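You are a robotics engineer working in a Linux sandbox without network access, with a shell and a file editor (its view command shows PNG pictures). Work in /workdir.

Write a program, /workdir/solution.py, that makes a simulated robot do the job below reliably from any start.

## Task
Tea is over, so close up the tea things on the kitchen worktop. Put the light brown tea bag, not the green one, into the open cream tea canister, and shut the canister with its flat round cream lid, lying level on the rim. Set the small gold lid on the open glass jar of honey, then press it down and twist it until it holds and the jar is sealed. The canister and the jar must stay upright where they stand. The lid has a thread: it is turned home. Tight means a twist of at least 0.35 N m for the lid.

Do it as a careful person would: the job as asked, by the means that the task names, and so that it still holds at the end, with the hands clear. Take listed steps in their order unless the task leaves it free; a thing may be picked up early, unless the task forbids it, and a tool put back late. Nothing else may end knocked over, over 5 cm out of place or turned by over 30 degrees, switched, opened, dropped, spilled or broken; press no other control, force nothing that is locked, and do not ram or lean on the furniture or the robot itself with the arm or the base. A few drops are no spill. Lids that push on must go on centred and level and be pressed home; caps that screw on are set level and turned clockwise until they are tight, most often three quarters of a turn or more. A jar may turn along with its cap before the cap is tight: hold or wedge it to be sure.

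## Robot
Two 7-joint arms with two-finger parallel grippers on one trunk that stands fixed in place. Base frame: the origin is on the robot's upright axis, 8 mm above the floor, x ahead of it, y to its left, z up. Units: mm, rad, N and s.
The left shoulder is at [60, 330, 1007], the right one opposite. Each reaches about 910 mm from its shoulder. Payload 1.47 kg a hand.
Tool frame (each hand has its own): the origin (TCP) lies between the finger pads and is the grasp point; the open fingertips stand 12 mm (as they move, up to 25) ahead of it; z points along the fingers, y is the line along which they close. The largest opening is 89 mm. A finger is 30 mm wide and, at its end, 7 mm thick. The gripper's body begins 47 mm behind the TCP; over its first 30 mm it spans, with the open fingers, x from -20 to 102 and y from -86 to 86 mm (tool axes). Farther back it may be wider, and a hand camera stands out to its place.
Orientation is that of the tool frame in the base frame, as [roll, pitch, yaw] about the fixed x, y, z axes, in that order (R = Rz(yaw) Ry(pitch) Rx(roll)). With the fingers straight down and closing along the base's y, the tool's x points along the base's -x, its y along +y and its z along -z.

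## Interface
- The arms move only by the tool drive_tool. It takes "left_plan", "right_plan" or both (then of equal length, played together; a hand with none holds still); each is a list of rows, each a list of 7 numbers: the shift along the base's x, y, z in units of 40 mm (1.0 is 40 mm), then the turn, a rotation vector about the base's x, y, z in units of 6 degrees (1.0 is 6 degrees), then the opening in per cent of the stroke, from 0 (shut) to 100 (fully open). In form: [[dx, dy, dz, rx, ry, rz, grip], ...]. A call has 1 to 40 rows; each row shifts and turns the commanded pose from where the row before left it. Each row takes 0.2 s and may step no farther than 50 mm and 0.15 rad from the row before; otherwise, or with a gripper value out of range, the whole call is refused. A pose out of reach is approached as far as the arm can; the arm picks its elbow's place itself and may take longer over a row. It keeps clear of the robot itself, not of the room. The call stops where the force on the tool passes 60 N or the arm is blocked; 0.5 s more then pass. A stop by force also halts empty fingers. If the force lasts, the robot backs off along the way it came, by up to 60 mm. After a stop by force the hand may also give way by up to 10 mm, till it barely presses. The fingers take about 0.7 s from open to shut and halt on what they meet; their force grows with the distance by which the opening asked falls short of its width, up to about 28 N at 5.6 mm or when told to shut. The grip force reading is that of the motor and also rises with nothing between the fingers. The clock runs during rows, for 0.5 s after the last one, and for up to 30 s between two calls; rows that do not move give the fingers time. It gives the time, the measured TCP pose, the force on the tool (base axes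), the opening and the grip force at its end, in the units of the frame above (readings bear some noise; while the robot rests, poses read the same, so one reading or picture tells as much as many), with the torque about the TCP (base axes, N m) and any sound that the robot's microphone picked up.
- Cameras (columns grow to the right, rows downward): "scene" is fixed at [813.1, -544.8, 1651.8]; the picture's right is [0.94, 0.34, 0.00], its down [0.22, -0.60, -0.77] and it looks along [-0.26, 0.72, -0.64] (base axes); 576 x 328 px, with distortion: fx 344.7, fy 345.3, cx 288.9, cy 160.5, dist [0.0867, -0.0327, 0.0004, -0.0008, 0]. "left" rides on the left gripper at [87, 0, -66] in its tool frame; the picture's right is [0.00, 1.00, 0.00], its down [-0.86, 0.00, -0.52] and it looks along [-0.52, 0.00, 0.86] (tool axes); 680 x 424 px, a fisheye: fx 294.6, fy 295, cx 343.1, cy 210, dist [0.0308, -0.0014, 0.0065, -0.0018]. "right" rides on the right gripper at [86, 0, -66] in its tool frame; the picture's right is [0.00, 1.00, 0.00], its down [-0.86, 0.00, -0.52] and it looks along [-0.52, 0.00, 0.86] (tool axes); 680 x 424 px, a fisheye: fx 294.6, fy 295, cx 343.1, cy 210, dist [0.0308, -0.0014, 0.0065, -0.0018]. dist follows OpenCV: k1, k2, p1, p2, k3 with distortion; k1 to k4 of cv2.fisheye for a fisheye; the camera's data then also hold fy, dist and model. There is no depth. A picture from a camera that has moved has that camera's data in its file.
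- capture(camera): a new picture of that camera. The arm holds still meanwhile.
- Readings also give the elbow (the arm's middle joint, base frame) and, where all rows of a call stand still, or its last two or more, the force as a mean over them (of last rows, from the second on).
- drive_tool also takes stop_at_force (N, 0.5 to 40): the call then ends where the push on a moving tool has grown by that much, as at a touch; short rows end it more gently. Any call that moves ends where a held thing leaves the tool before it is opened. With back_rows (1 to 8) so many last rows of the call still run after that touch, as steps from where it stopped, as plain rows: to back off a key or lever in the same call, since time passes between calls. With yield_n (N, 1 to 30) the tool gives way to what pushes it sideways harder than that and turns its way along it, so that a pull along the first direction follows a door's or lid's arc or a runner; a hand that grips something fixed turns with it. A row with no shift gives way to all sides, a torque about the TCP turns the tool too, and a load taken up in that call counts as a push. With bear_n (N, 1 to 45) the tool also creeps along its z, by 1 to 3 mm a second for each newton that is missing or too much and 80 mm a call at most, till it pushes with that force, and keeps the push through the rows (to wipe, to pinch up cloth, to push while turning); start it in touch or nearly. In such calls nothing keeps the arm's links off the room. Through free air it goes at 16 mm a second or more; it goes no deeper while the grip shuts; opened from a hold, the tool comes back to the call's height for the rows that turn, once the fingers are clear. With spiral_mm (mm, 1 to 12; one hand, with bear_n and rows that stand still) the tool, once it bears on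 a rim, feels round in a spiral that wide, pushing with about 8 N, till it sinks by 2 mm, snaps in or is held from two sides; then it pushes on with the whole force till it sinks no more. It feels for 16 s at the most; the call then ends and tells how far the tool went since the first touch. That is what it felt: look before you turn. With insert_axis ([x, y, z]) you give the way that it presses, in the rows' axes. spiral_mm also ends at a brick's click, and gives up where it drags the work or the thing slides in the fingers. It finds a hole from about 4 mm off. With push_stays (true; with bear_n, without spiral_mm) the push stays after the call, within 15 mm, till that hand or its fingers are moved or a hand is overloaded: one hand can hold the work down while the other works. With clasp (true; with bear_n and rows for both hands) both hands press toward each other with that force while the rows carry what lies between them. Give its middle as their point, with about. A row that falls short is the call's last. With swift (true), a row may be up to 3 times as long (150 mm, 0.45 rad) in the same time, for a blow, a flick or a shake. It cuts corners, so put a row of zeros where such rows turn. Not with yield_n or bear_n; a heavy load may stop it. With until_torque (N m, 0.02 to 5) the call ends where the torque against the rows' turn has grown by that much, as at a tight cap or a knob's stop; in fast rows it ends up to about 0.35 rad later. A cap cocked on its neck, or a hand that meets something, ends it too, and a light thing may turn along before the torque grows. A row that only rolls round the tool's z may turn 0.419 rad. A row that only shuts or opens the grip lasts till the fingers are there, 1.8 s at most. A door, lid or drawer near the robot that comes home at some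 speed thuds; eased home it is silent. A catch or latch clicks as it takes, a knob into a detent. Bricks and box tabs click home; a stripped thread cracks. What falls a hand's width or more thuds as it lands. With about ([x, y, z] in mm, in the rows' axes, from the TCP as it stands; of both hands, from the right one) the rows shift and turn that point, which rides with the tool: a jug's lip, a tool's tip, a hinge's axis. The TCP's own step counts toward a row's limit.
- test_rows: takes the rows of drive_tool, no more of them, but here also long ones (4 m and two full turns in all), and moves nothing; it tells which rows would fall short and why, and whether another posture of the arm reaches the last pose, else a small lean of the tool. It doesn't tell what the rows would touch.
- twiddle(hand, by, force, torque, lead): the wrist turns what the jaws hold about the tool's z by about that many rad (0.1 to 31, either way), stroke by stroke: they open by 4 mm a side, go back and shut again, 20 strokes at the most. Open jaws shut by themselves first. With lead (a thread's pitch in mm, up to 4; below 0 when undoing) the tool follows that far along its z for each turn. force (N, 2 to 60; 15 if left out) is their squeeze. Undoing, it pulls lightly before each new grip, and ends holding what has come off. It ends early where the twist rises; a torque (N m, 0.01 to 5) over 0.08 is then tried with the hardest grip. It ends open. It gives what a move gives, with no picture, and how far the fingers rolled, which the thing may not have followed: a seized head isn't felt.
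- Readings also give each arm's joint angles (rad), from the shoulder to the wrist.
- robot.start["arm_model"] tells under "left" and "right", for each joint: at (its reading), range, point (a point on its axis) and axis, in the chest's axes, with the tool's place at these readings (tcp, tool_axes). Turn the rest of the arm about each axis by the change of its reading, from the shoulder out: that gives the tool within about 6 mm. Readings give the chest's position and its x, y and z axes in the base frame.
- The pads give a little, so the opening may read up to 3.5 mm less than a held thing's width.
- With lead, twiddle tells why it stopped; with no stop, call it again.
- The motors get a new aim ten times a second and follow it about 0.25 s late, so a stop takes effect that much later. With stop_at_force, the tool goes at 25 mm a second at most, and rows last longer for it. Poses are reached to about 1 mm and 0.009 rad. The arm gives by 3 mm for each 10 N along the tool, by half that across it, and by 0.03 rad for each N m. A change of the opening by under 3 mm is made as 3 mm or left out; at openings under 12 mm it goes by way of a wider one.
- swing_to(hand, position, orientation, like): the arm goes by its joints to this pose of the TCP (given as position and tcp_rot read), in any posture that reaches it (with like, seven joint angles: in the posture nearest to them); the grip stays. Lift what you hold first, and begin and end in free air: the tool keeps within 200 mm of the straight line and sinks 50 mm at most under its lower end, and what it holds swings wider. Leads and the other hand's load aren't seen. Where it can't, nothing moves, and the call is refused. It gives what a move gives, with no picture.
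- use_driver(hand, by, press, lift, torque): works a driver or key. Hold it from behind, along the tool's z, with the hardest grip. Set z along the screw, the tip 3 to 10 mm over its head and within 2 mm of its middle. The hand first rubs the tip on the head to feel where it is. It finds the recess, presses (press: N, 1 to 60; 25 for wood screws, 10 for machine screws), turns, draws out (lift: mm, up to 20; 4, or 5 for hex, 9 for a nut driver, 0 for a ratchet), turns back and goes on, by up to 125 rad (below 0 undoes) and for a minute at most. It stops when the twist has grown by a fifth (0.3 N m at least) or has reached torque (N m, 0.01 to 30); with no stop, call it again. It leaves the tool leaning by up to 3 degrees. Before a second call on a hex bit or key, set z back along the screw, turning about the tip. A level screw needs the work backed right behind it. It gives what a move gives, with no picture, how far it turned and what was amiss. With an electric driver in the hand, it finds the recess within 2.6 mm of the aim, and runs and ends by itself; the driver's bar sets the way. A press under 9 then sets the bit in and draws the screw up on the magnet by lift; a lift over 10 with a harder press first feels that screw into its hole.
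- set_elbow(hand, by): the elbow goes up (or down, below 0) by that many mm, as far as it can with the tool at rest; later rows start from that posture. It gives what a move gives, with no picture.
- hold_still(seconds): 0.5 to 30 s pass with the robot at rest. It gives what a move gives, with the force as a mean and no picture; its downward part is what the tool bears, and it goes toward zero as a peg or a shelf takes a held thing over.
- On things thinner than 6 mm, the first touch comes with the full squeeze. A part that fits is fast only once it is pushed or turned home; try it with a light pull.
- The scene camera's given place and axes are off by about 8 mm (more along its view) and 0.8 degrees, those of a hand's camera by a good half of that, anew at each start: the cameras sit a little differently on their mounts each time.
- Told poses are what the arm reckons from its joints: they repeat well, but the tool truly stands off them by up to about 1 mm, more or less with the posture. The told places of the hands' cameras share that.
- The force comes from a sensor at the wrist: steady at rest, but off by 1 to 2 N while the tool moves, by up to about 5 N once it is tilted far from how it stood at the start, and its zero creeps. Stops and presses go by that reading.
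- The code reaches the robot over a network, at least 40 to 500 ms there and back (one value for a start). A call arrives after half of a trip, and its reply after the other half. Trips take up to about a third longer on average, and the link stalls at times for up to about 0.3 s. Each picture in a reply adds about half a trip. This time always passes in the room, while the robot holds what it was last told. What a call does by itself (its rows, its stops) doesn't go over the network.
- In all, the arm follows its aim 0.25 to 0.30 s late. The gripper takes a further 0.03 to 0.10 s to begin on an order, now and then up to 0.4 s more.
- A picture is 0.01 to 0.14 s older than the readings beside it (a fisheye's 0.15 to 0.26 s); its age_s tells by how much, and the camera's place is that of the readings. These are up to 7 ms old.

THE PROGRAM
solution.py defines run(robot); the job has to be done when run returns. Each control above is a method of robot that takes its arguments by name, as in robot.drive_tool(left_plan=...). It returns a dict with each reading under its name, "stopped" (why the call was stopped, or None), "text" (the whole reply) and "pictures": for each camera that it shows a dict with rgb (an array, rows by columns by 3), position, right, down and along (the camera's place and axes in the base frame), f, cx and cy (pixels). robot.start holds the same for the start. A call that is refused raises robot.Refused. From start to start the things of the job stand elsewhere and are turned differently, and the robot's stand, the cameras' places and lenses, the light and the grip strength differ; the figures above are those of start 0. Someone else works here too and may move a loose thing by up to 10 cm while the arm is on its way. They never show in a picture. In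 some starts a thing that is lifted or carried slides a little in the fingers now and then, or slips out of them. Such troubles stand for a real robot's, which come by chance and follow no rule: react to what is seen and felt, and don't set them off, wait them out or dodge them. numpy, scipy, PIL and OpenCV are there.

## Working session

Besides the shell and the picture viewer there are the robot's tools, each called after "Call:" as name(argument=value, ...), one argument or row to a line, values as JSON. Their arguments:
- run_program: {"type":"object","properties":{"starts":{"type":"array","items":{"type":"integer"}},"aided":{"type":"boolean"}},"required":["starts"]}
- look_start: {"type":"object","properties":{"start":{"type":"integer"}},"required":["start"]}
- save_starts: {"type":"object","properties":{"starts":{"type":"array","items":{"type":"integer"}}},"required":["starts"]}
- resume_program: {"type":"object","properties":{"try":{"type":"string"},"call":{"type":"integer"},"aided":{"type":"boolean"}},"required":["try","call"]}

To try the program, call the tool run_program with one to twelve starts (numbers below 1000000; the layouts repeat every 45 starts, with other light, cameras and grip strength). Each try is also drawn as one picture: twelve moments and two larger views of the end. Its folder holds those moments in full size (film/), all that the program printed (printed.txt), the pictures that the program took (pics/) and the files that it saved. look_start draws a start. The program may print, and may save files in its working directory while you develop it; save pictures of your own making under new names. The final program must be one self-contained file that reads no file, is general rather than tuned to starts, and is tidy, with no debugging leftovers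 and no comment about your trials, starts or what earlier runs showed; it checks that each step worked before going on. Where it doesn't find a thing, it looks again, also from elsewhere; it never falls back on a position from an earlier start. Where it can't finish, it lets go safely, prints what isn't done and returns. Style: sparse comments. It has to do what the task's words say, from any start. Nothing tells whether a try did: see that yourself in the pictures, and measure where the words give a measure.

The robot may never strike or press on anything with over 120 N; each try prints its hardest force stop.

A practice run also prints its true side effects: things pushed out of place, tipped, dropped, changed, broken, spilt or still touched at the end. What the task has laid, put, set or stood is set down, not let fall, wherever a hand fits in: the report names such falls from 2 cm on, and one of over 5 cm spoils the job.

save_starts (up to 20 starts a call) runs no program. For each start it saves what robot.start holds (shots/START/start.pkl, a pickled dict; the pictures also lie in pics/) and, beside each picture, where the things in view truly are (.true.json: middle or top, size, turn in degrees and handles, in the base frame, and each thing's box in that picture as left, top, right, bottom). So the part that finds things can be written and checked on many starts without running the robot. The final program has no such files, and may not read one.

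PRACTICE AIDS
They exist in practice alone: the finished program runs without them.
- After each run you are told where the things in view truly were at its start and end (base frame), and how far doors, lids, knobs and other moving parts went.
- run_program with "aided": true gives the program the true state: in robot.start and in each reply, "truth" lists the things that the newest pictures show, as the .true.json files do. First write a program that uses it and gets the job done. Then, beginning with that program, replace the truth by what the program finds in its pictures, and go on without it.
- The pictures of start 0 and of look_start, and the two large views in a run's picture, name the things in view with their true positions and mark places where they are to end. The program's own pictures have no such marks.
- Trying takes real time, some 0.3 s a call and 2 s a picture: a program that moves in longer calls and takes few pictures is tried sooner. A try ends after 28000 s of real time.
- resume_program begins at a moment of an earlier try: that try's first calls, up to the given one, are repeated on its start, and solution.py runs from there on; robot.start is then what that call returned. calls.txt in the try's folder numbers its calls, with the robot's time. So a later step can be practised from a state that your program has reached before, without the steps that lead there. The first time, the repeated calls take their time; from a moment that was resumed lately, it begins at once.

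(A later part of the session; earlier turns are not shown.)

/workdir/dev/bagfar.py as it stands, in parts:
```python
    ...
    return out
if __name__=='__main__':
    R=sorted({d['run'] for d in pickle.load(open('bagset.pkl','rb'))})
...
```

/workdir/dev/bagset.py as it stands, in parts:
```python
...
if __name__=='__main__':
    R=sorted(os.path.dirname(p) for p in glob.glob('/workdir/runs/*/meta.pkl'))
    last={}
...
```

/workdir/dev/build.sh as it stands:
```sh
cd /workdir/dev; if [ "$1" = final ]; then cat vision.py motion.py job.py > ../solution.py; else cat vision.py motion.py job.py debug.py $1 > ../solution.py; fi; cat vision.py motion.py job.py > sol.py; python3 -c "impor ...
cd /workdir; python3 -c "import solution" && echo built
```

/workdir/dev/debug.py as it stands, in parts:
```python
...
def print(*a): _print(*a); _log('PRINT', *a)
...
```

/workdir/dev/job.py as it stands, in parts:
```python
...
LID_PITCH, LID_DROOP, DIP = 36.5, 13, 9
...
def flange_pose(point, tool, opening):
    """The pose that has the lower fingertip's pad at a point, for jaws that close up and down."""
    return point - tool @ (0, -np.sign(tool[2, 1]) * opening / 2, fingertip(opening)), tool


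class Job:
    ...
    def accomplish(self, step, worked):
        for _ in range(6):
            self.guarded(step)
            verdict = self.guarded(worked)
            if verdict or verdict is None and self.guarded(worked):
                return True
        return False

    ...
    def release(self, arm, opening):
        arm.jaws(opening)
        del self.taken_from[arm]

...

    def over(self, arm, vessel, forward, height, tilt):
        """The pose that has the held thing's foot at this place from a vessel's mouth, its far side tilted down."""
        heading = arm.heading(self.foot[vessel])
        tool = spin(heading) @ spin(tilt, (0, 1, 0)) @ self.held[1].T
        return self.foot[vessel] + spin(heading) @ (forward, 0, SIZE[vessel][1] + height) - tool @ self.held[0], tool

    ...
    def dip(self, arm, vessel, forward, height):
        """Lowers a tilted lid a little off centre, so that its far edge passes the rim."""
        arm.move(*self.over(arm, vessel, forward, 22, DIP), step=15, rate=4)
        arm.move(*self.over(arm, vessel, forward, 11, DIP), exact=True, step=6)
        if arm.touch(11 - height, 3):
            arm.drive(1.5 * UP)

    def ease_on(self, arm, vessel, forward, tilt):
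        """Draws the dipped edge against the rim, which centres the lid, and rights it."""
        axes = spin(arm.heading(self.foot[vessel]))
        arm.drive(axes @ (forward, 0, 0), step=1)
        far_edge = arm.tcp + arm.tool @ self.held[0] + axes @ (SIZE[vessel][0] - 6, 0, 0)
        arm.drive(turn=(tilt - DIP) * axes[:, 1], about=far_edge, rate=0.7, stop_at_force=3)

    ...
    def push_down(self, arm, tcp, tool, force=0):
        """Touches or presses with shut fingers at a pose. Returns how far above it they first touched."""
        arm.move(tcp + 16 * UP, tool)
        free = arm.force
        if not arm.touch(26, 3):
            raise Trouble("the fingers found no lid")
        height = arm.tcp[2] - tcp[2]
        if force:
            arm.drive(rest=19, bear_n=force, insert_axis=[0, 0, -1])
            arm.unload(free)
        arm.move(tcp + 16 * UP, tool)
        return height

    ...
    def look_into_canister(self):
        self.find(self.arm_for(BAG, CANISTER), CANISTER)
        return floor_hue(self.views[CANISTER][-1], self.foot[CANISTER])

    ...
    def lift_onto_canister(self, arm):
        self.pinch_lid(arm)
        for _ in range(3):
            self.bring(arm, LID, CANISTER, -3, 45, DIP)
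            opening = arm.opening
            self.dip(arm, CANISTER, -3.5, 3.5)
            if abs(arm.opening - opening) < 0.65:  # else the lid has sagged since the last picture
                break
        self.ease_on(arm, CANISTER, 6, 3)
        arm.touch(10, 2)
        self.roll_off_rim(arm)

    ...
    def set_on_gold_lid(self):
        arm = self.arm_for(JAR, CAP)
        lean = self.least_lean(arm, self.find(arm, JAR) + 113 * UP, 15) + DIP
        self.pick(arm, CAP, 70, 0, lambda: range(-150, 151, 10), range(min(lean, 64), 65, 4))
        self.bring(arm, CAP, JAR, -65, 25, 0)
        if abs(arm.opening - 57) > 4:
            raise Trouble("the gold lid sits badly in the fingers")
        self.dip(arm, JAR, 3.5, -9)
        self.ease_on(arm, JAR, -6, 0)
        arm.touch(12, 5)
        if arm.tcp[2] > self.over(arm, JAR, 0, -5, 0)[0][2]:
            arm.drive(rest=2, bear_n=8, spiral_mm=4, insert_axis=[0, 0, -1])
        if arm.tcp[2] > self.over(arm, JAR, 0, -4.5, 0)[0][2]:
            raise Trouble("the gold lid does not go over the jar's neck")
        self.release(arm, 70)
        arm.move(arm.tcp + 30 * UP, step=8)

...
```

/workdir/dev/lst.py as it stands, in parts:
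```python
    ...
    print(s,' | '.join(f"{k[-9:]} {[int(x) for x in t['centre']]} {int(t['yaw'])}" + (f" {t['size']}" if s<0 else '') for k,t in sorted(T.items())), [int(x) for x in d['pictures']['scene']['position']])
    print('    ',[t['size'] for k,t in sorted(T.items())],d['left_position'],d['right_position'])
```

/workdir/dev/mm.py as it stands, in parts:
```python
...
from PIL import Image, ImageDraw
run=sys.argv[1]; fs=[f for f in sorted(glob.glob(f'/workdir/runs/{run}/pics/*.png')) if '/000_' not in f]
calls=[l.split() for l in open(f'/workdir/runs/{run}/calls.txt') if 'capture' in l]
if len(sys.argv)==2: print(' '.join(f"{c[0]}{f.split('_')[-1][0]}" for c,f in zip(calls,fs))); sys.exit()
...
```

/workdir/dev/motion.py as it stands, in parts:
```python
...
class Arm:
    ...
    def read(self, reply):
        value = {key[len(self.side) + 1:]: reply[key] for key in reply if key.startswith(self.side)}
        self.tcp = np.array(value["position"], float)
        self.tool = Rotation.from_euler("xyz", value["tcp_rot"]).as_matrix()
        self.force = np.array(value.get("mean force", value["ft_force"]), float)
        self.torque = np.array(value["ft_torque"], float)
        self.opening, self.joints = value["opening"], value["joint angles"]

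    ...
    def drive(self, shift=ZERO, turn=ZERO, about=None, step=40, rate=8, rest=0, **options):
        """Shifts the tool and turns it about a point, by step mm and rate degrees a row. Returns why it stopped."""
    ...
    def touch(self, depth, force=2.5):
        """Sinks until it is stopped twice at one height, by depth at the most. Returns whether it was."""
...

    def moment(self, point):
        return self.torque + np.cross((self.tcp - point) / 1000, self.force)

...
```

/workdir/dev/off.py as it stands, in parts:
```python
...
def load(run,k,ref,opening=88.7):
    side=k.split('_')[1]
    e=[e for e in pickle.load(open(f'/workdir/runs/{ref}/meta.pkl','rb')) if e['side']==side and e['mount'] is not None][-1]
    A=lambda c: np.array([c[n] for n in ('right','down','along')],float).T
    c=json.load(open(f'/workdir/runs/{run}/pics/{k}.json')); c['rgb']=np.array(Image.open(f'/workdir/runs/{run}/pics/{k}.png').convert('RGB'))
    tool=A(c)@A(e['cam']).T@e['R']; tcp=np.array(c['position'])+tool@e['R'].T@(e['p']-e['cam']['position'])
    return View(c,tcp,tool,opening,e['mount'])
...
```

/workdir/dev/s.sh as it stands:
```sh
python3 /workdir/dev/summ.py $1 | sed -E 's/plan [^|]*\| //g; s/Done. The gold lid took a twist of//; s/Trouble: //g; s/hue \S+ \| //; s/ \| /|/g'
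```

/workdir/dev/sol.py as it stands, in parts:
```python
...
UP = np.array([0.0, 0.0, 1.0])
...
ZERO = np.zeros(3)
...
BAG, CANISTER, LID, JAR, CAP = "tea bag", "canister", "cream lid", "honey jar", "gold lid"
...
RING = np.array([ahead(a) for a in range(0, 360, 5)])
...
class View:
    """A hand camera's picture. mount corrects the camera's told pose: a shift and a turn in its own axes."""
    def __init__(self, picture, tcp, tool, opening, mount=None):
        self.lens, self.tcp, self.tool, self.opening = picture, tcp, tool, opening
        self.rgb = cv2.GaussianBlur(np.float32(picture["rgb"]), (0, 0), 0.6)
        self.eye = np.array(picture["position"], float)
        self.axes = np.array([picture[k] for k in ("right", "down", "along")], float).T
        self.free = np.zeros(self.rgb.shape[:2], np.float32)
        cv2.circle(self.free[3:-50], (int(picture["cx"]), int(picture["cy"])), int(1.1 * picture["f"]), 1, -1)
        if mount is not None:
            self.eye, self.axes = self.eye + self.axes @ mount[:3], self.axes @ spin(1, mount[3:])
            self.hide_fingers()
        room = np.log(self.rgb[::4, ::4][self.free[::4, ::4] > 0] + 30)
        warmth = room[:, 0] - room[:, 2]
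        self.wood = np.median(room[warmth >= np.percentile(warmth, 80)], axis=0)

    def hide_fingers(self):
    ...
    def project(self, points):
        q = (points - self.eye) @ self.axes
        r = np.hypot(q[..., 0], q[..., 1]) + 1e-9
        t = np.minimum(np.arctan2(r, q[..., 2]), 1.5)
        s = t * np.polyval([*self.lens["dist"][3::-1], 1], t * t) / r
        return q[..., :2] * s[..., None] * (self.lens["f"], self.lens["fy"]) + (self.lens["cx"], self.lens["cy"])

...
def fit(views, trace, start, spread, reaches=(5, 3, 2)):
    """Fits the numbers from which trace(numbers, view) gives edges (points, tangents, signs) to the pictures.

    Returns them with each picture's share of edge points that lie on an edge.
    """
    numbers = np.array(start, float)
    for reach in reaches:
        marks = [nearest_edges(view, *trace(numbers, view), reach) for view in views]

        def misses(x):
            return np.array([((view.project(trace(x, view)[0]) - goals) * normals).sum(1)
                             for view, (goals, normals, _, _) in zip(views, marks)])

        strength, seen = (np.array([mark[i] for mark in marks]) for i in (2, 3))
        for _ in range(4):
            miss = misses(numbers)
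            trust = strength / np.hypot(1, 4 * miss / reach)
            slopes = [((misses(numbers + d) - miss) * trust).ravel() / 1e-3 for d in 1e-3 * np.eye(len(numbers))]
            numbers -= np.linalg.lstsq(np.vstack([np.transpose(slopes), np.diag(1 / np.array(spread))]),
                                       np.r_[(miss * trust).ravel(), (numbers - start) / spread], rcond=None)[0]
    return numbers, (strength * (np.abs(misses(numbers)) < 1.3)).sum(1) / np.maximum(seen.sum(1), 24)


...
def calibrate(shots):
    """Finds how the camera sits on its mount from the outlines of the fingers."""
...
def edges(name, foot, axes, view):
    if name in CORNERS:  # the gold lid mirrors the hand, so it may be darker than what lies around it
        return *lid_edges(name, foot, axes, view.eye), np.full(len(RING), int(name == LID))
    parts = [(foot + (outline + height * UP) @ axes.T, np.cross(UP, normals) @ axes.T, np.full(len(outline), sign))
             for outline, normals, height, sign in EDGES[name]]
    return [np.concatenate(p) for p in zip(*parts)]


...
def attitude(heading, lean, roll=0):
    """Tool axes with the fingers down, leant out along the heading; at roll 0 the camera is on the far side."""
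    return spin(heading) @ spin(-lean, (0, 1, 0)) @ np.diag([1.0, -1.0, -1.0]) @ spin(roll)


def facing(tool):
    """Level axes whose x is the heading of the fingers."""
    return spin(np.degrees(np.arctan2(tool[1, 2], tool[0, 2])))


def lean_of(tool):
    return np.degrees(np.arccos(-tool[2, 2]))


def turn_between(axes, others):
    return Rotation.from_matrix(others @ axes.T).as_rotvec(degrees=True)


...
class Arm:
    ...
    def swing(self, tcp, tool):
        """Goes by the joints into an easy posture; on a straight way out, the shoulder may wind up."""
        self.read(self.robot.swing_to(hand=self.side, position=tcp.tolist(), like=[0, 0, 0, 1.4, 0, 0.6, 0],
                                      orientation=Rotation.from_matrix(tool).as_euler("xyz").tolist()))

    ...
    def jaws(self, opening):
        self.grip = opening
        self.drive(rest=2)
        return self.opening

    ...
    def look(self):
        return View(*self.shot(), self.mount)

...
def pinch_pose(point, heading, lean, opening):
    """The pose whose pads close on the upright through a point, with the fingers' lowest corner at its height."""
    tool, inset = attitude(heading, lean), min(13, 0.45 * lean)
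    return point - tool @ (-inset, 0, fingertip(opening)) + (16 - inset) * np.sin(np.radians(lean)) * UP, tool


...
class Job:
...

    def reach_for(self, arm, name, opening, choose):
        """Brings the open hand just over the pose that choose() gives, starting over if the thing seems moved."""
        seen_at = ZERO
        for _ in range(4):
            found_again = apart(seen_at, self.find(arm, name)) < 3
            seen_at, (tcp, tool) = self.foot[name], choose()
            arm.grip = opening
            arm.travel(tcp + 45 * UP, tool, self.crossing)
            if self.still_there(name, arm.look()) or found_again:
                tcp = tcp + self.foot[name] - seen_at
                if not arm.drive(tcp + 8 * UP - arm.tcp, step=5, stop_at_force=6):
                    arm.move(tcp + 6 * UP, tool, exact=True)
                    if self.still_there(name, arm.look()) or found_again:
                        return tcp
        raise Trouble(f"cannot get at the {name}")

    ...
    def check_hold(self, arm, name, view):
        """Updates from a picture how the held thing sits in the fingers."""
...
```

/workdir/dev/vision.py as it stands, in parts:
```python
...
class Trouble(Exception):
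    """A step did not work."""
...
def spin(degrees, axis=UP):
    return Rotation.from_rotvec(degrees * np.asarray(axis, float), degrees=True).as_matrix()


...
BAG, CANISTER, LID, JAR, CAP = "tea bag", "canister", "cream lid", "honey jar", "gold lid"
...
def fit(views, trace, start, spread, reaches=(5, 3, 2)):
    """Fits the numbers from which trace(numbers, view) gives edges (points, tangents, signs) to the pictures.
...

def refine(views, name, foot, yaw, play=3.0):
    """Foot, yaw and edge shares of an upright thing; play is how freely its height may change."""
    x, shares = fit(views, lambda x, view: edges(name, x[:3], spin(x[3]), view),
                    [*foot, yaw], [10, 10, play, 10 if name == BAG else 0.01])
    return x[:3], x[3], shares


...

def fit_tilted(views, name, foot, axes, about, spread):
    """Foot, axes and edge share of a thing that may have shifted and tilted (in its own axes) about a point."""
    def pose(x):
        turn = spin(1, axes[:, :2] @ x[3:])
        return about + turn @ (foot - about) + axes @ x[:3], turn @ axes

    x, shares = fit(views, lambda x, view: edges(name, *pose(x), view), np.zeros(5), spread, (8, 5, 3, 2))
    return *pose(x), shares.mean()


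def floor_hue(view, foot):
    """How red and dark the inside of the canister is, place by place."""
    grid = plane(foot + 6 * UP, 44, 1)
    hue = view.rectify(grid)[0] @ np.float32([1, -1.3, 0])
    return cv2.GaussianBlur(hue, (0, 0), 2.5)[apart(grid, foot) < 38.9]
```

```bash
cd /workdir/dev; cat > fin.py <<'E'
import json,pickle,glob,sys
from PIL import Image
from sol import *
np.set_printoptions(precision=1,suppress=True,linewidth=200)
A=lambda c: np.array([c[n] for n in ('right','down','along')],float).T
class Try:
    def __init__(s,run):
        s.st=pickle.load(open('/workdir/shots/%s/start.pkl'%run.split('start')[1],'rb'))
        fs=[f for f in sorted(glob.glob(f'/workdir/runs/{run}/pics/*.png')) if '/000_' not in f]
        s.f=dict(zip([int(l.split()[0]) for l in open(f'/workdir/runs/{run}/calls.txt') if 'capture' in l],fs))
        k=list(s.f); s.mount={side:calibrate([s.shot(c,o) for c,o in zip(ks,(88.7,88.7,40))]) for side,ks in (('left',k[:3]),('right',k[3:6]))}
    def shot(s,call,opening):
        f=s.f[call]; side=f.split('_')[-1][:-4]; c0=s.st['pictures'][side]; R=Rotation.from_euler('xyz',s.st[side+'_tcp_rot']).as_matrix()
        c=json.load(open(f[:-3]+'json')); c['rgb']=np.array(Image.open(f).convert('RGB'))
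        tool=A(c)@A(c0).T@R; tool=Rotation.from_matrix(tool).as_matrix()
        return c,np.array(c['position'])+tool@R.T@(np.array(s.st[side+'_position'])-c0['position']),tool,opening
    def view(s,call,opening=88.7): return View(*s.shot(call,opening),s.mount[s.f[call].split('_')[-1][:-4]])
def crop(v,poses,name=CAP):
    c=v.project(poses[0][0]+poses[0][1][:,2]*10); x0,y0=np.int32(c)-(105,105); y0=min(y0,424-210); Z=2
    im=cv2.resize(v.lens['rgb'][y0:y0+210,x0:x0+210,::-1],None,fx=Z,fy=Z)
    for (f,a),col in zip(poses,((0,255,0),(255,0,0),(0,0,255))):
        for p in v.project(edges(name,f,a,v)[0]): cv2.circle(im,tuple(np.int32((p-(x0,y0)+.5)*Z).tolist()),1,col,-1)
    return im
class Fake: pass
def hold(v,held,name=CAP):
    j=Job.__new__(Job); j.held=held; a=Fake(); a.tcp,a.tool,a.opening=v.tcp,v.tool,v.opening; j.check_hold(a,name,v); return j.held
if __name__=='__main__':
  ims=[]
  for run,pk,calls in (('096_start1503',194,(203,207)),('096_start3422',128,(137,141))):
    t=Try(run); tool=t.view(pk).tool; held=(np.array([-14.5,0,22]),tool.T@facing(tool)); h0=held
    for c in calls:
        v=t.view(c,57); held=hold(v,held); print(run,c,held[0])
        ims.append(crop(v,[(v.tcp+v.tool@h[0],v.tool@h[1]) for h in (h0,held)]))
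  cv2.imwrite('o.png',np.hstack(ims))
E
python3 fin.py
```

```text
096_start1503 203 [-20.6  -0.1  24.5]
096_start1503 207 [-20.5  -0.1  24.2]
096_start3422 137 [-12.2  -0.1  13.8]
096_start3422 141 [-12.1  -0.1  13.6]
```

View /workdir/dev/o.png

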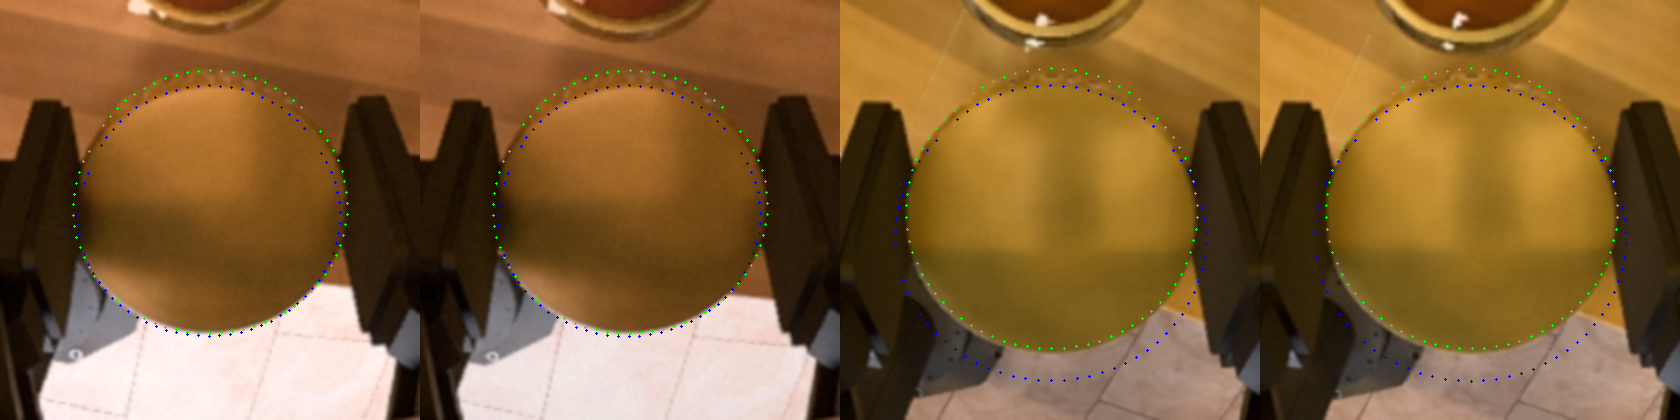

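```bash
cd /workdir/dev; cat > capset.py <<'E'
import os,re,sol
from fin import *
from multiprocessing import Pool
cv2.setNumThreads(1)
def build():
    S=[]
    for p in sorted(glob.glob('/workdir/runs/*/meta.pkl')):
        run=os.path.dirname(p); m=pickle.load(open(p,'rb')); fs=[f for f in sorted(glob.glob(run+'/pics/*.png')) if '/000_' not in f]
        if len(m)!=len(fs) or not m or 'foot' not in m[0]: continue
        for i,e in enumerate(m):
            if 'bring<set_on_gold' in e['tag'] and 'reach_for' in m[i-1]['tag'] and abs(e['opening']-57)<4:
                tool=m[i-1]['R']; lean=lean_of(tool); tcp,t0=pinch_pose(ZERO,0,lean,70); h=((-tcp-2.8*UP)@t0,tool.T@facing(tool))
                t=e['truth'].get('lid'); true=None if not t else (np.array(t['centre'])-e['p'])@e['R']-7.5*h[1][:,2]
                if true is not None and np.linalg.norm(true-h[0])>25: true=None
                e['cam']['rgb']=cv2.imread(fs[i])[:,:,::-1].copy(); S.append((run[14:],(e['cam'],e['p'],e['R'],e['opening'],e['mount']),h,true))
    for run,pk,c in (('096_start1503',194,203),('096_start3422',128,137)):
        t=Try(run); tool=t.view(pk).tool; tcp,t0=pinch_pose(ZERO,0,lean_of(tool),70); h=((-tcp-2.8*UP)@t0,tool.T@facing(tool))
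        S.append((run,(*t.shot(c,57),t.mount['right']),h,np.array([-11.2,0,15])-7.5*h[1][:,2]))
    pickle.dump(S,open('capset.pkl','wb'))
if not os.path.exists('capset.pkl'): build()
S=pickle.load(open('capset.pkl','rb'))
E0=sol.edges
def variant(a):
    kind,rows,r,z=a
    def ed(name,foot,axes,view):
        top=(foot+(r*RING+z*UP)@axes.T,np.cross(UP,RING)@axes.T,np.zeros(72,int))
        return E0(name,foot,axes,view) if kind=='sil' else top if kind=='top' else [np.concatenate(p) for p in zip(top,E0(name,foot,axes,view))]
    sol.edges=ed; out=[]
    for n,shot,h,true in S:
        v=View(*shot)
        if rows<50:
            cv2.circle(v.free[3:-rows],(int(v.lens['cx']),int(v.lens['cy'])),int(1.1*v.lens['f']),1,-1); v.hide_fingers()
        out.append((hold(v,h)[0]-(h[0] if true is None else true))@h[1])
    return a,np.array(out)
if __name__=='__main__':
    K=np.array([s[3] is not None for s in S]); d=np.array([(s[3]-s[2][0])@s[2][1] for s in S if s[3] is not None])
    print(len(S),K.sum(),'true-nominal',d.mean(0),d.std(0),d.min(0),d.max(0))
    for a,o in Pool(2).imap(variant,[('sil',50,0,0),('sil',20,0,0),('top',50,28,14.3),('top',20,28,14.3),('top',20,28.6,15),('top',20,28.7,13),('both',20,27.5,15)]):
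        print(a,'aided',o[K].mean(0)[::2],o[K].std(0)[::2],np.abs(o[K]).max(0)[::2],'unaided',o[~K].mean(0)[::2],o[~K].std(0)[::2],np.abs(o[~K]).max(0)[::2],[S[i][0] for i in np.where(np.abs(o).max(1)>3.5)[0]][:8])
E
time timeout 570 python3 capset.py
```

```text
133 85 true-nominal [-0.6  0.2  0.5] [1.1 0.6 1.4] [-5.2 -1.6 -1.8] [1.4 1.8 8.3]
('sil', 50, 0, 0) aided [ 0.1 -0. ] [0.8 1.6] [3.9 7.1] unaided [-0.1 -0. ] [1.  1.2] [2.9 4.4] ['045_start237', '053_start284', '086_start427', '096_start1503', '096_start3422']
('sil', 20, 0, 0) aided [ 0.2 -0.2] [0.7 1.1] [2.3 4.4] unaided [-0. -0.] [1.  1.1] [2.8 3.7] ['045_start237', '086_start427']
('top', 50, 28, 14.3) aided [0.5 0.7] [0.7 1.3] [2.3 3.3] unaided [0.4 0.9] [1.  1.2] [3.4 4.4] ['086_start424']
('top', 20, 28, 14.3) aided [0.6 0.8] [0.9 1.4] [6.4 5. ] unaided [0.4 0.8] [1.  1.3] [3.4 4.4] ['024_start1', '024_start7', '086_start424']
('top', 20, 28.6, 15) aided [-0. -2.] [1.1 1.5] [5.1 4.3] unaided [-0.3 -2. ] [1.1 1.2] [3.3 3.9] ['022_start1', '024_start1', '024_start6', '037_start91', '045_start229', '045_start237', '045_start237', '045_start237']
('top', 20, 28.7, 13) aided [-0.2 -0.6] [1.1 1.3] [5.  4.1] unaided [-0.5 -0.6] [1.2 1.1] [3.8 2.4] ['024_start1', '045_start229', '086_start430']
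('both', 20, 27.5, 15) aided [0.7 0.8] [0.5 0.9] [1.7 2.9] unaided [0.6 1.1] [0.9 0.9] [3.1 3.3] []
real	1m51.976s
user	2m45.687s
sys	0m0.790s
```

```bash
cd /workdir/dev; sed -i "s/\[('sil',50,0,0).*\]):/[('both',50,27.8,15),('both',20,27.8,15),('both',20,28,14.3),('both',20,28,15)]):/" capset.py; time timeout 570 python3 capset.py
```

```text
133 85 true-nominal [-0.6  0.2  0.5] [1.1 0.6 1.4] [-5.2 -1.6 -1.8] [1.4 1.8 8.3]
('both', 50, 27.8, 15) aided [0.4 0.4] [0.4 0.8] [1.3 2.3] unaided [0.3 0.5] [0.9 0.8] [2.7 2.4] []
('both', 20, 27.8, 15) aided [0.5 0.2] [0.5 0.8] [1.3 2.2] unaided [0.3 0.5] [0.9 0.8] [2.7 2.3] []
('both', 20, 28, 14.3) aided [0.3 0.2] [0.5 0.8] [1.5 1.9] unaided [0.2 0.4] [0.9 0.8] [2.7 2.1] []
('both', 20, 28, 15) aided [ 0.3 -0.1] [0.5 0.8] [1.5 2. ] unaided [0.2 0.1] [0.9 0.8] [2.7 1.9] []
real	0m56.250s
user	1m49.930s
sys	0m0.561s
```

```bash
cd /workdir/dev; python3 - <<'E'
s=open('vision.py').read()
old=s[s.index('def fit_tilted'):s.index('def floor_hue')]
new='''def fit_tilted(views, name, foot, axes, about, spread):
    """Foot, axes and edge share of a thing that may have shifted and tilted (in its own axes) about a point."""
    def pose(x):
        turn = spin(1, axes[:, :2] @ x[3:])
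        return about + turn @ (foot - about) + axes @ x[:3], turn @ axes

    x, shares = fit(views, lambda x, view: close_edges(name, *pose(x), view), np.zeros(5), spread, (8, 5, 3, 2))
    return *pose(x), shares.mean()


'''
s=s.replace(old,new)
s=s.replace('''def refine(views''','''def close_edges(name, foot, axes, view):
    """From close by, the gold lid's top is clearer than its outline."""
    top = foot + (28 * RING + 15 * UP) @ axes.T, np.cross(UP, RING) @ axes.T, np.zeros(len(RING), int)
    outline = edges(name, foot, axes, view)
    return [np.concatenate(p) for p in zip(top, outline)] if name == CAP else outline


def refine(views''')
open('vision.py','w').write(s)
s=open('job.py').read()
old=s[s.index('        self.dip(arm, JAR, 3.5, -9)'):s.index('        self.release(arm, 70)')]
new='''        free = arm.force
        self.dip(arm, JAR, 3.5, -9)
        self.ease_on(arm, JAR, -6, 0)
        arm.touch(12, 5)
        if arm.tcp[2] > self.over(arm, JAR, 0, -5, 0)[0][2]:
            arm.drive(rest=2, bear_n=8, spiral_mm=4, insert_axis=[0, 0, -1])
        if arm.tcp[2] > self.over(arm, JAR, 0, -4, 0)[0][2] and arm.comes_away(free):
            raise Trouble("the gold lid does not go over the jar's neck")
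'''
s=s.replace(old,new)
open('job.py','w').write(s)
s=open('motion.py').read()
s=s.replace('''    def moment(self''','''    def comes_away(self, free):
        """Whether a light pull lifts the held thing alone. If more hangs on it, that is set down again."""
        height = self.tcp[2]
        for _ in range(12):
            self.drive(3 * UP, rest=3)
            if free[2] - self.force[2] > 1.5 and self.tcp[2] > height + 2:
                self.touch(15, 4)
                return False
            if self.tcp[2] > height + 10:
                break
        return True

    def moment(self''')
open('motion.py','w').write(s)
E
sh build.sh; cat > lidset.py <<'E'
import os,re,sol
from fin import *
from multiprocessing import Pool
cv2.setNumThreads(1)
def nominal(tool,opening):
    axes=facing(tool)@spin(LID_DROOP,(0,1,0)); return (axes@(44,0,-8)-flange_pose(ZERO,tool,opening)[0])@tool,tool.T@axes
def build():
    S=[]
    for p in sorted(glob.glob('/workdir/runs/*/meta.pkl')):
        run=os.path.dirname(p); m=pickle.load(open(p,'rb')); fs=[f for f in sorted(glob.glob(run+'/pics/*.png')) if '/000_' not in f]
        if len(m)!=len(fs) or not m or 'foot' not in m[0] or int(run[14:17])<37: continue
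        for i,e in enumerate(m):
            if e['tag'].startswith('look<bring') and 13<e['opening']<25 and 13<m[i-1]['opening']<25 and m[i-2]['opening']>25:
                t=e['truth'].get('tea canister lid')
                for k in i-1,i: m[k]['cam']['rgb']=cv2.imread(fs[k])[:,:,::-1].copy()
                S.append((run[14:],[(x['cam'],x['p'],x['R'],x['opening'],x['mount']) for x in m[i-1:i+1]],t and (np.array(t['centre']),t['tilt'])))
    t=Try('096_start1503'); S.append(('1503',[(*t.shot(c,20),t.mount['left']) for c in (65,67)],None))
    pickle.dump(S,open('lidset.pkl','wb'))
if not os.path.exists('lidset.pkl'): build()
S=pickle.load(open('lidset.pkl','rb'))
def one(s):
    vs=[View(*x) for x in s[1]]; h=nominal(vs[0].tool,vs[0].opening)
    for v in vs: h=hold(v,h,LID)
    return v,v.tcp+v.tool@h[0],v.tool@h[1]
def err(s):
    v,f,a=one(s); return [*((f+13*a[:,2]-s[2][0])@facing(v.tool)),np.degrees(np.arccos(a[2,2]))-s[2][1]]
if __name__=='__main__':
    K=[s for s in S if s[2]]; o=np.array(Pool(2).map(err,K)); print(len(S),len(K),o.mean(0),o.std(0),o.min(0),o.max(0))
    bad=np.argsort(-np.abs(o-o.mean(0)).max(1))[:3]; print([(K[i][0],o[i]) for i in bad])
    ims=[]
    for s in [S[-1]]+[K[i] for i in bad]:
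        v,f,a=one(s); ims.append(crop(v,[(f,a)],LID))
    cv2.imwrite('o.png',np.hstack(ims))
E
time python3 lidset.py
```

```text
built
104 55 [ 0.4 -0.  -0.3  0.1] [0.9 1.  0.8 0.4] [-3.7 -1.9 -1.8 -1.1] [2.3 2.6 1.4 1.1]
[('054_start308', array([-3.7,  0.8,  1.2,  0.8])), ('053_start285', array([ 0.2,  2.6, -1. ,  0.7])), ('045_start237', array([-0.3,  2. , -0.7, -0.2]))]
real	0m44.608s
user	1m15.656s
sys	0m0.707s
```

View /workdir/dev/o.png

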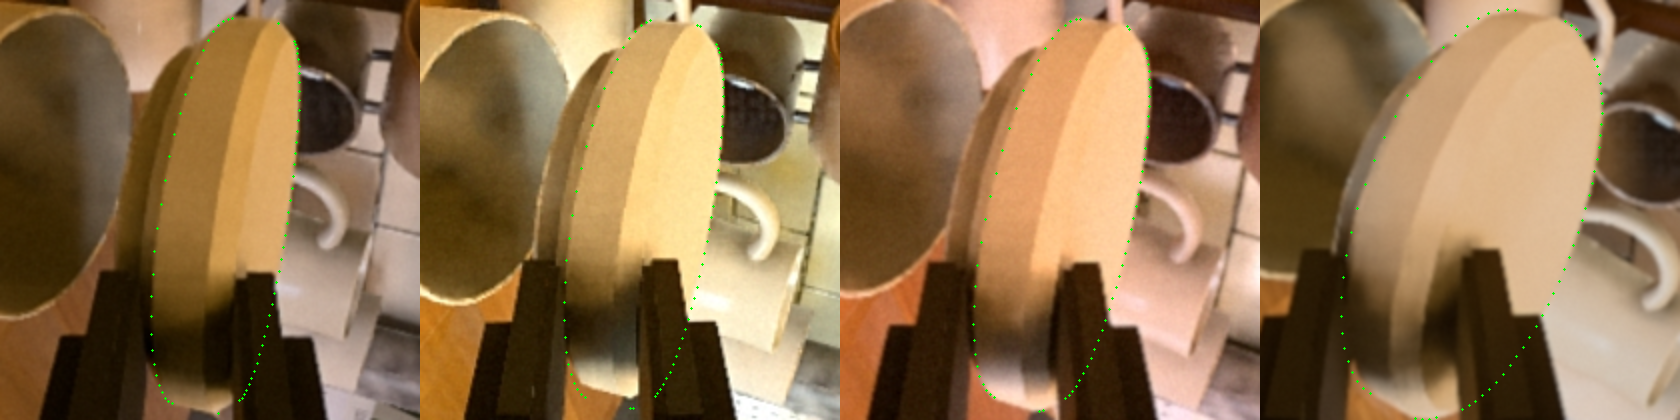

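```bash
cd /workdir/dev; awk '$1>=67 && $1<=85 {printf "%s %s %s; ", $1,$2,substr($4,1,2)}' ../runs/096_start1503/calls.txt; cat > x11.py <<'E'

def run(robot):
    job = Job(robot); arm = min(job.arms, key=lambda a: a.tcp[2]); arm.grip = 0
    N = ('lid', 'clover honey jar') if arm.side == 'right' else ('tea canister lid', 'tea canister')
    def show(tag):
        t = {x['name']: x for x in robot.capture(camera=arm.side)['truth']}
        c, j = (np.array(t[n]['centre']) if n in t else np.full(3, np.nan) for n in N)
        print(tag, 'z', arm.tcp[2], 'F', arm.force, 'op', arm.opening, 'at', j, 'rel', (c - j) @ facing(arm.tool), 'tilt', t.get(N[0], {}).get('tilt'))
    arm.drive(rest=3); show('0')
    if arm.side == 'right':
        free = arm.force; arm.drive(rest=2, bear_n=8, spiral_mm=4, insert_axis=[0, 0, -1])
        print(arm.comes_away(free)); show('pull'); arm.jaws(70); arm.drive(30 * UP); show('off')
    else:
        for i in range(3): arm.drive(2 * facing(arm.tool)[:, 0], step=1); show('fwd')
        arm.drive(60 * UP)
    arm.swing(arm.shoulder + [400, 0, 250], attitude(0, 30)); arm.drive(arm.shoulder + [280, 0, 250] - arm.tcp, turn_between(arm.tool, attitude(0, -15)))
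E
sh build.sh x11.py
```

```text
67 119.9 ca; 68 122.0 dr; 69 123.5 dr; 70 126.6 dr; 71 128.9 dr; 72 131.6 dr; 73 133.2 dr; 74 134.9 dr; 75 136.7 dr; 76 138.2 dr; 77 139.9 dr; 78 141.6 dr; 79 143.3 dr; 80 145.1 dr; 81 146.8 dr; 82 148.7 dr; 83 150.4 dr; 84 153.9 dr; 85 154.2 ca; built
```

Call:
resume_program(
  try="096_start1503",
  call=217,
  aided=true,
)

```text
start 1503: the program ran to its end; ended at 461 s after 15 calls; force stops 0; side effects: none; picture: runs/100_start1503/film.png
truly, at the start (base frame, mm): breakfast tea bag middle [665.0, 73.0, 910.0], turned -5.0 degrees; tea canister middle [796.0, 82.0, 974.0], turned -5.0 degrees; tea canister lid middle [707.0, 220.0, 920.0], turned -5.0 degrees; clover honey jar middle [688.0, -251.0, 963.0], turned 122.0 degrees
truly, at the end (base frame, mm): tea canister middle [816.0, 72.0, 974.0], turned -6.0 degrees; tea canister lid middle [816.0, 72.0, 1047.0], turned -10.0 degrees; clover honey jar middle [686.0, -253.0, 963.0], turned 128.0 degrees; small glass board middle [732.0, 157.0, 904.0], turned -5.0 degrees; lid middle [686.0, -253.0, 1019.0], turned -17.0 degrees
0 z 1037.7 F [ 0.1 -0.6  0. ] op 56.8 at [ 687. -251.  964.] rel [ 0.  0. 55.] tilt 0
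False
pull z 1037.6 F [ 0.  -0.9  0.7] op 56.8 at [ 685. -253.  964.] rel [ 1.  -0.1 55. ] tilt 1
off z 1066.3 F [-0.3 -0.7 -0.3] op 69.6 at [ 686. -253.  963.] rel [ 0.  0. 56.] tilt 0
```

Call:
resume_program(
  try="096_start1503",
  call=70,
  aided=true,
)

```text
start 1503: the program ran to its end; ended at 141 s after 11 calls; force stops 0; side effects: tea canister lid is still touched; picture: runs/101_start1503/film.png
truly, at the start (base frame, mm): breakfast tea bag middle [665.0, 73.0, 910.0], turned -5.0 degrees; tea canister middle [796.0, 82.0, 974.0], turned -5.0 degrees; tea canister lid middle [707.0, 220.0, 920.0], turned -5.0 degrees; clover honey jar middle [688.0, -251.0, 963.0], turned 122.0 degrees
truly, at the end (base frame, mm): tea canister middle [801.0, 81.0, 974.0], turned -5.0 degrees; tea canister lid middle [323.0, 326.0, 1193.0], turned -129.0 degrees; clover honey jar middle [688.0, -251.0, 963.0], turned 122.0 degrees; lid middle [681.0, -350.0, 914.0], turned -5.0 degrees; large glass board middle [692.0, -331.0, 904.0], turned -5.0 degrees
truly, parts that move: kettle lid turns from 0 (shut) to 82 (open) degrees: -0 at the start, -0 to -0 on the way, -0 at the end; cutlery unit right drawer slides from 0 (shut) to 417 (open) mm: 0 at the start, 0 to 0 on the way, 0 at the end; cutlery unit left drawer slides from 0 (shut) to 417 (open) mm: 0 at the start, 0 to 0 on the way, 0 at the end
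0 z 1078.4 F [-0.1  0.3 -1.1] op 18.4 at [796.  82. 974.] rel [-2.2  0.3 81. ] tilt 13
fwd z 1078.6 F [-0.4  0.5 -1.3] op 18.4 at [798.  81. 974.] rel [-2.5  1.3 81. ] tilt 13
fwd z 1078.1 F [-0.3  0.  -0.9] op 18.4 at [801.  81. 974.] rel [-3.2 -0.  81. ] tilt 13
fwd z 1078.7 F [ 0.1  0.1 -1.2] op 18.4 at [801.  81. 974.] rel [-2.2  0.3 81. ] tilt 13
```

```bash
cd /workdir/dev; python3 - <<'E'
s=open('job.py').read()
s=s.replace('''            opening = arm.opening
            self.dip(arm, CANISTER, -3.5, 3.5)
            if abs(arm.opening - opening) < 0.65:  # else the lid has sagged since the last picture
''','''            self.dip(arm, CANISTER, -3.5, 3.5)
            self.check_hold(arm, LID, arm.look())
            if abs(self.tilt(arm) - DIP) < 2.5:  # else the lid has sagged on the way down
''')
s=s.replace('''    def over(self, arm, vessel''','''    def tilt(self, arm):
        return -np.degrees(np.arcsin(arm.tool[2] @ self.held[1][:, 0]))

    def over(self, arm, vessel''')
s=s.replace("arm.drive(turn=(tilt - DIP) * axes[:, 1]","arm.drive(turn=(tilt - self.tilt(arm)) * axes[:, 1]")
open('job.py','w').write(s)
E
cat > x13.py <<'E'

def _run(robot):
    job = Job(robot)
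    for step, worked in ((job.find_things, lambda: True), (job.lay_on_cream_lid, job.cream_lid_is_on), (job.set_on_gold_lid, job.gold_lid_is_on)):
        if step == job.lay_on_cream_lid: job.look_into_canister()
        job.accomplish(step, worked)
E
sh build.sh x13.py
```

```text
built
```

Call:
run_program(
  starts=[1503,3422,415,427,444,308],
  aided=true,
)

```text
start 1503: the program ran to its end; ended at 198 s after 106 calls; force stops 0; side effects: none; picture: runs/102_start1503/film.png
truly, at the start (base frame, mm): breakfast tea bag middle [665.0, 73.0, 910.0], turned -5.0 degrees; tea canister middle [796.0, 82.0, 974.0], turned -5.0 degrees; tea canister lid middle [707.0, 220.0, 920.0], turned -5.0 degrees; clover honey jar middle [688.0, -251.0, 963.0], turned 122.0 degrees
truly, at the end (base frame, mm): breakfast tea bag middle [665.0, 73.0, 910.0], turned -5.0 degrees; tea canister middle [796.0, 83.0, 974.0], turned -5.0 degrees; tea canister lid middle [797.0, 83.0, 1051.0], turned -14.0 degrees; clover honey jar middle [684.0, -252.0, 963.0], turned 122.0 degrees; lid middle [684.0, -252.0, 1019.0], turned -19.0 degrees
truly, parts that move: kettle lid turns from 0 (shut) to 82 (open) degrees: -0 at the start, -0 to -0 on the way, -0 at the end; cutlery unit right drawer slides from 0 (shut) to 417 (open) mm: 0 at the start, 0 to 0 on the way, 0 at the end; cutlery unit left drawer slides from 0 (shut) to 417 (open) mm: 0 at the start, 0 to 0 on the way, 0 at the end

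start 3422: the program ran to its end; ended at 172 s after 107 calls; force stops 0; side effects: none; picture: runs/102_start3422/film.png
truly, at the start (base frame, mm): breakfast tea bag middle [670.0, 242.0, 921.0], turned 3.0 degrees; tea canister middle [799.0, 268.0, 985.0], turned 3.0 degrees; tea canister lid middle [692.0, 393.0, 931.0], turned 3.0 degrees; clover honey jar middle [697.0, 23.0, 974.0], turned -70.0 degrees
truly, at the end (base frame, mm): breakfast tea bag middle [670.0, 242.0, 921.0], turned 3.0 degrees; tea canister middle [802.0, 263.0, 985.0], turned 3.0 degrees; tea canister lid middle [804.0, 263.0, 1062.0], turned -7.0 degrees; clover honey jar middle [694.0, 21.0, 974.0], turned -69.0 degrees
truly, parts that move: kettle lid turns from 0 (shut) to 82 (open) degrees: -0 at the start, -0 to -0 on the way, -0 at the end; cutlery unit right drawer slides from 0 (shut) to 417 (open) mm: 0 at the start, 0 to 0 on the way, 0 at the end; cutlery unit left drawer slides from 0 (shut) to 417 (open) mm: 0 at the start, 0 to 0 on the way, 0 at the end

start 415: the program ran to its end; ended at 176 s after 110 calls; force stops 0; side effects: none; picture: runs/102_start415/film.png
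truly, at the start (base frame, mm): breakfast tea bag middle [672.0, 112.0, 924.0], turned -5.0 degrees; tea canister middle [804.0, 120.0, 988.0], turned -5.0 degrees; tea canister lid middle [716.0, 259.0, 933.0], turned -5.0 degrees; clover honey jar middle [723.0, -118.0, 977.0], turned -72.0 degrees
truly, at the end (base frame, mm): breakfast tea bag middle [673.0, 112.0, 924.0], turned -5.0 degrees; tea canister middle [805.0, 120.0, 988.0], turned -6.0 degrees; tea canister lid middle [807.0, 120.0, 1064.0], turned -15.0 degrees; clover honey jar middle [720.0, -119.0, 977.0], turned -72.0 degrees
truly, parts that move: kettle lid turns from 0 (shut) to 82 (open) degrees: -0 at the start, -0 to -0 on the way, -0 at the end; cutlery unit right drawer slides from 0 (shut) to 417 (open) mm: 0 at the start, 0 to 0 on the way, 0 at the end; cutlery unit left drawer slides from 0 (shut) to 417 (open) mm: 0 at the start, 0 to 0 on the way, 0 at the end

start 427: the program ran to its end; ended at 162 s after 104 calls; force stops 0; side effects: none; picture: runs/102_start427/film.png
truly, at the start (base frame, mm): breakfast tea bag middle [709.0, 185.0, 918.0], turned -4.0 degrees; tea canister middle [840.0, 197.0, 982.0], turned -4.0 degrees; tea canister lid middle [749.0, 333.0, 927.0], turned -4.0 degrees; clover honey jar middle [724.0, -139.0, 971.0], turned -65.0 degrees
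truly, at the end (base frame, mm): breakfast tea bag middle [710.0, 185.0, 918.0], turned -4.0 degrees; tea canister middle [843.0, 197.0, 982.0], turned -4.0 degrees; tea canister lid middle [845.0, 197.0, 1059.0], turned -13.0 degrees; clover honey jar middle [721.0, -140.0, 971.0], turned -65.0 degrees
truly, parts that move: kettle lid turns from 0 (shut) to 82 (open) degrees: -0 at the start, -0 to -0 on the way, -0 at the end; cutlery unit right drawer slides from 0 (shut) to 417 (open) mm: 0 at the start, 0 to 0 on the way, 0 at the end; cutlery unit left drawer slides from 0 (shut) to 417 (open) mm: 0 at the start, 0 to 0 on the way, 0 at the end

start 444: the program ran to its end; ended at 184 s after 106 calls; force stops 0; side effects: none; picture: runs/102_start444/film.png
truly, at the start (base frame, mm): breakfast tea bag middle [671.0, 145.0, 912.0], turned -2.0 degrees; tea canister middle [802.0, 161.0, 976.0], turned -2.0 degrees; tea canister lid middle [706.0, 294.0, 922.0], turned -2.0 degrees; clover honey jar middle [672.0, -184.0, 965.0], turned -75.0 degrees
truly, at the end (base frame, mm): breakfast tea bag middle [671.0, 145.0, 912.0], turned -2.0 degrees; tea canister middle [804.0, 160.0, 976.0], turned -2.0 degrees; tea canister lid middle [805.0, 160.0, 1053.0], turned -11.0 degrees; clover honey jar middle [669.0, -185.0, 965.0], turned -76.0 degrees; lid middle [669.0, -185.0, 1021.0], turned -39.0 degrees
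truly, parts that move: kettle lid turns from 0 (shut) to 82 (open) degrees: -0 at the start, -0 to -0 on the way, -0 at the end; cutlery unit right drawer slides from 0 (shut) to 417 (open) mm: 0 at the start, 0 to 0 on the way, 0 at the end; cutlery unit left drawer slides from 0 (shut) to 417 (open) mm: 0 at the start, 0 to 0 on the way, 0 at the end; kettle switch turns from 0 (shut) to 14 (open) degrees: -0 at the start, -0 to -0 on the way, -0 at the end

start 308: the program ran to its end; ended at 182 s after 124 calls; force stops 0; side effects: none; picture: runs/102_start308/film.png
truly, at the start (base frame, mm): breakfast tea bag middle [591.0, 180.0, 924.0], turned 4.0 degrees; tea canister middle [720.0, 209.0, 988.0], turned 4.0 degrees; tea canister lid middle [610.0, 332.0, 933.0], turned 4.0 degrees; clover honey jar middle [647.0, -111.0, 977.0], turned -96.0 degrees
truly, at the end (base frame, mm): breakfast tea bag middle [592.0, 180.0, 924.0], turned 4.0 degrees; tea canister middle [723.0, 208.0, 988.0], turned 4.0 degrees; tea canister lid middle [724.0, 208.0, 1065.0], turned -7.0 degrees; clover honey jar middle [644.0, -112.0, 977.0], turned -96.0 degrees; lid middle [644.0, -112.0, 1032.0], turned 15.0 degrees
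truly, parts that move: kettle lid turns from 0 (shut) to 82 (open) degrees: -0 at the start, -0 to -0 on the way, -0 at the end; cutlery unit right drawer slides from 0 (shut) to 417 (open) mm: 0 at the start, 0 to 0 on the way, 0 at the end
```

```bash
cd /workdir/runs; for r in 102_*; do echo $r; grep -E "^HELD|^CALL release \[a" $r/log.txt | sed -E 's/\[[^]]*\] from \[[^]]*\]//; s/HELD (.)\S+ lid/\1/; s/ +/ /g; s/CALL release .array//' | tr '\n' ';'; echo; done; sh ../dev/s.sh 102
```

```text
102_start1503
c share 0.97 tilt 21.6 21 err [ 1.2 -0.9 -0.1];c share 0.88 tilt 12.7 13 err [ 2.4 -2. -0.4];c share 0.82 tilt 9.2 9 err [ 1.4 -1.4 0.7];g share 0.89 tilt -0.2 0 err [-0.2 0.2 -0.7];([-3.7, 1.3, -7.2])];
102_start308
c share 0.99 tilt 16.6 16 err [ 1.2 0.1 -0.5];c share 0.89 tilt 9.4 9 err [ 1. -0.9 -0.8];c share 0.89 tilt 9.1 9 err [ 0.9 -0.7 -1. ];c share 0.76 tilt 9.0 9 err [ 1.6 -1.3 -0.6];g share 0.94 tilt -0.1 0 err [ 0.6 -0.1 -0.4];([-2.9, -0.1, -7.9])];
102_start3422
c share 0.85 tilt 24.6 25 err [-0.8 1.2 -0.1];c share 0.80 tilt 8.5 10 err [-1.2 1.4 0. ];c share 0.83 tilt 8.8 10 err [-1.4 0.7 -0.1];g share 0.83 tilt 0.2 3 err [ 0.4 -0.5 0.7];([-2.2, 0.2, -5.4])];
102_start415
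c share 0.90 tilt 3.1 4 err [ 0.5 0.2 -0.6];c share 0.81 tilt 11.4 12 err [-0.3 -0.1 -0.7];c share 0.79 tilt 9.3 10 err [ 0.3 -0.6 -0.8];g share 0.97 tilt 0.1 0 err [ 0.3 0.8 -0.4];([-2.3, -0.6, -8.4])];
102_start427
c share 0.89 tilt -0.3 0 err [-0.2 0.8 0.1];c share 0.79 tilt 9.0 9 err [ 0.5 0.6 -0.1];c share 0.76 tilt 9.3 10 err [-0.1 0.4 -0.7];g share 0.91 tilt -0.2 0 err [ 0.3 -0.1 1.1];([-2.1, 0.3, -8.1])];
102_start444
c share 0.97 tilt 12.7 13 err [ 1.1 -0.8 -0.2];c share 0.84 tilt 8.9 9 err [ 0.9 -0.8 0.7];c share 0.82 tilt 9.5 9 err [ 1.3 -1. 0.1];g share 0.95 tilt 0.0 0 err [ 1. 0.4 -0.5];([-2.6, -0.2, -7.2])];
308: [31]S!lid|[57]S!canister|lid T rel(1,0,77)t3 can(3,-1)|cap T rel(0,0,55)t0 y111 jar(-3,-1)0|END lid(1,0,77)t3 can(3,-1)
415: lid T rel(2,0,76)t4 can(1,0)|cap T rel(0,0,55)t0 y84 jar(-3,-1)0|END lid(2,0,76)t4 can(1,0)
427: lid T rel(2,0,77)t4 can(3,0)|cap T rel(0,0,55)t0 y47 jar(-3,-1)0|END lid(2,0,77)t4 can(3,0)
444: lid T rel(1,0,77)t3 can(2,-1)|cap T rel(0,0,56)t0 y37 jar(-3,-1)-1|END lid(1,0,77)t3 can(2,-1)
1503: [46]H cream li s0.88 t12.7/13 e(2,-2,-0)|lid T rel(1,0,77)t4 can(0,1)|cap T rel(0,0,56)t0 y219 jar(-4,-1)0|END lid(1,0,77)t4 can(0,1)
3422: lid T rel(2,0,77)t4 can(3,-5)|[101]H gold lid s0.83 t0.2/3 e(0,-0,1)|cap T rel(0,0,56)t0 y93 jar(-3,-2)1|END lid(2,0,77)t4 can(3,-5)
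```

```bash
cd /workdir/dev; sh build.sh final; cp ../solution.py final_v103.py; awk 'length>120' ../solution.py; python3 -c "print([s%45 for s in (20011,21122,22233,23344,24455,25566,26677,27788,28899,30907,31018,32129)])"
```

```text
built
[31, 17, 3, 34, 20, 6, 37, 23, 9, 37, 13, 44]
```

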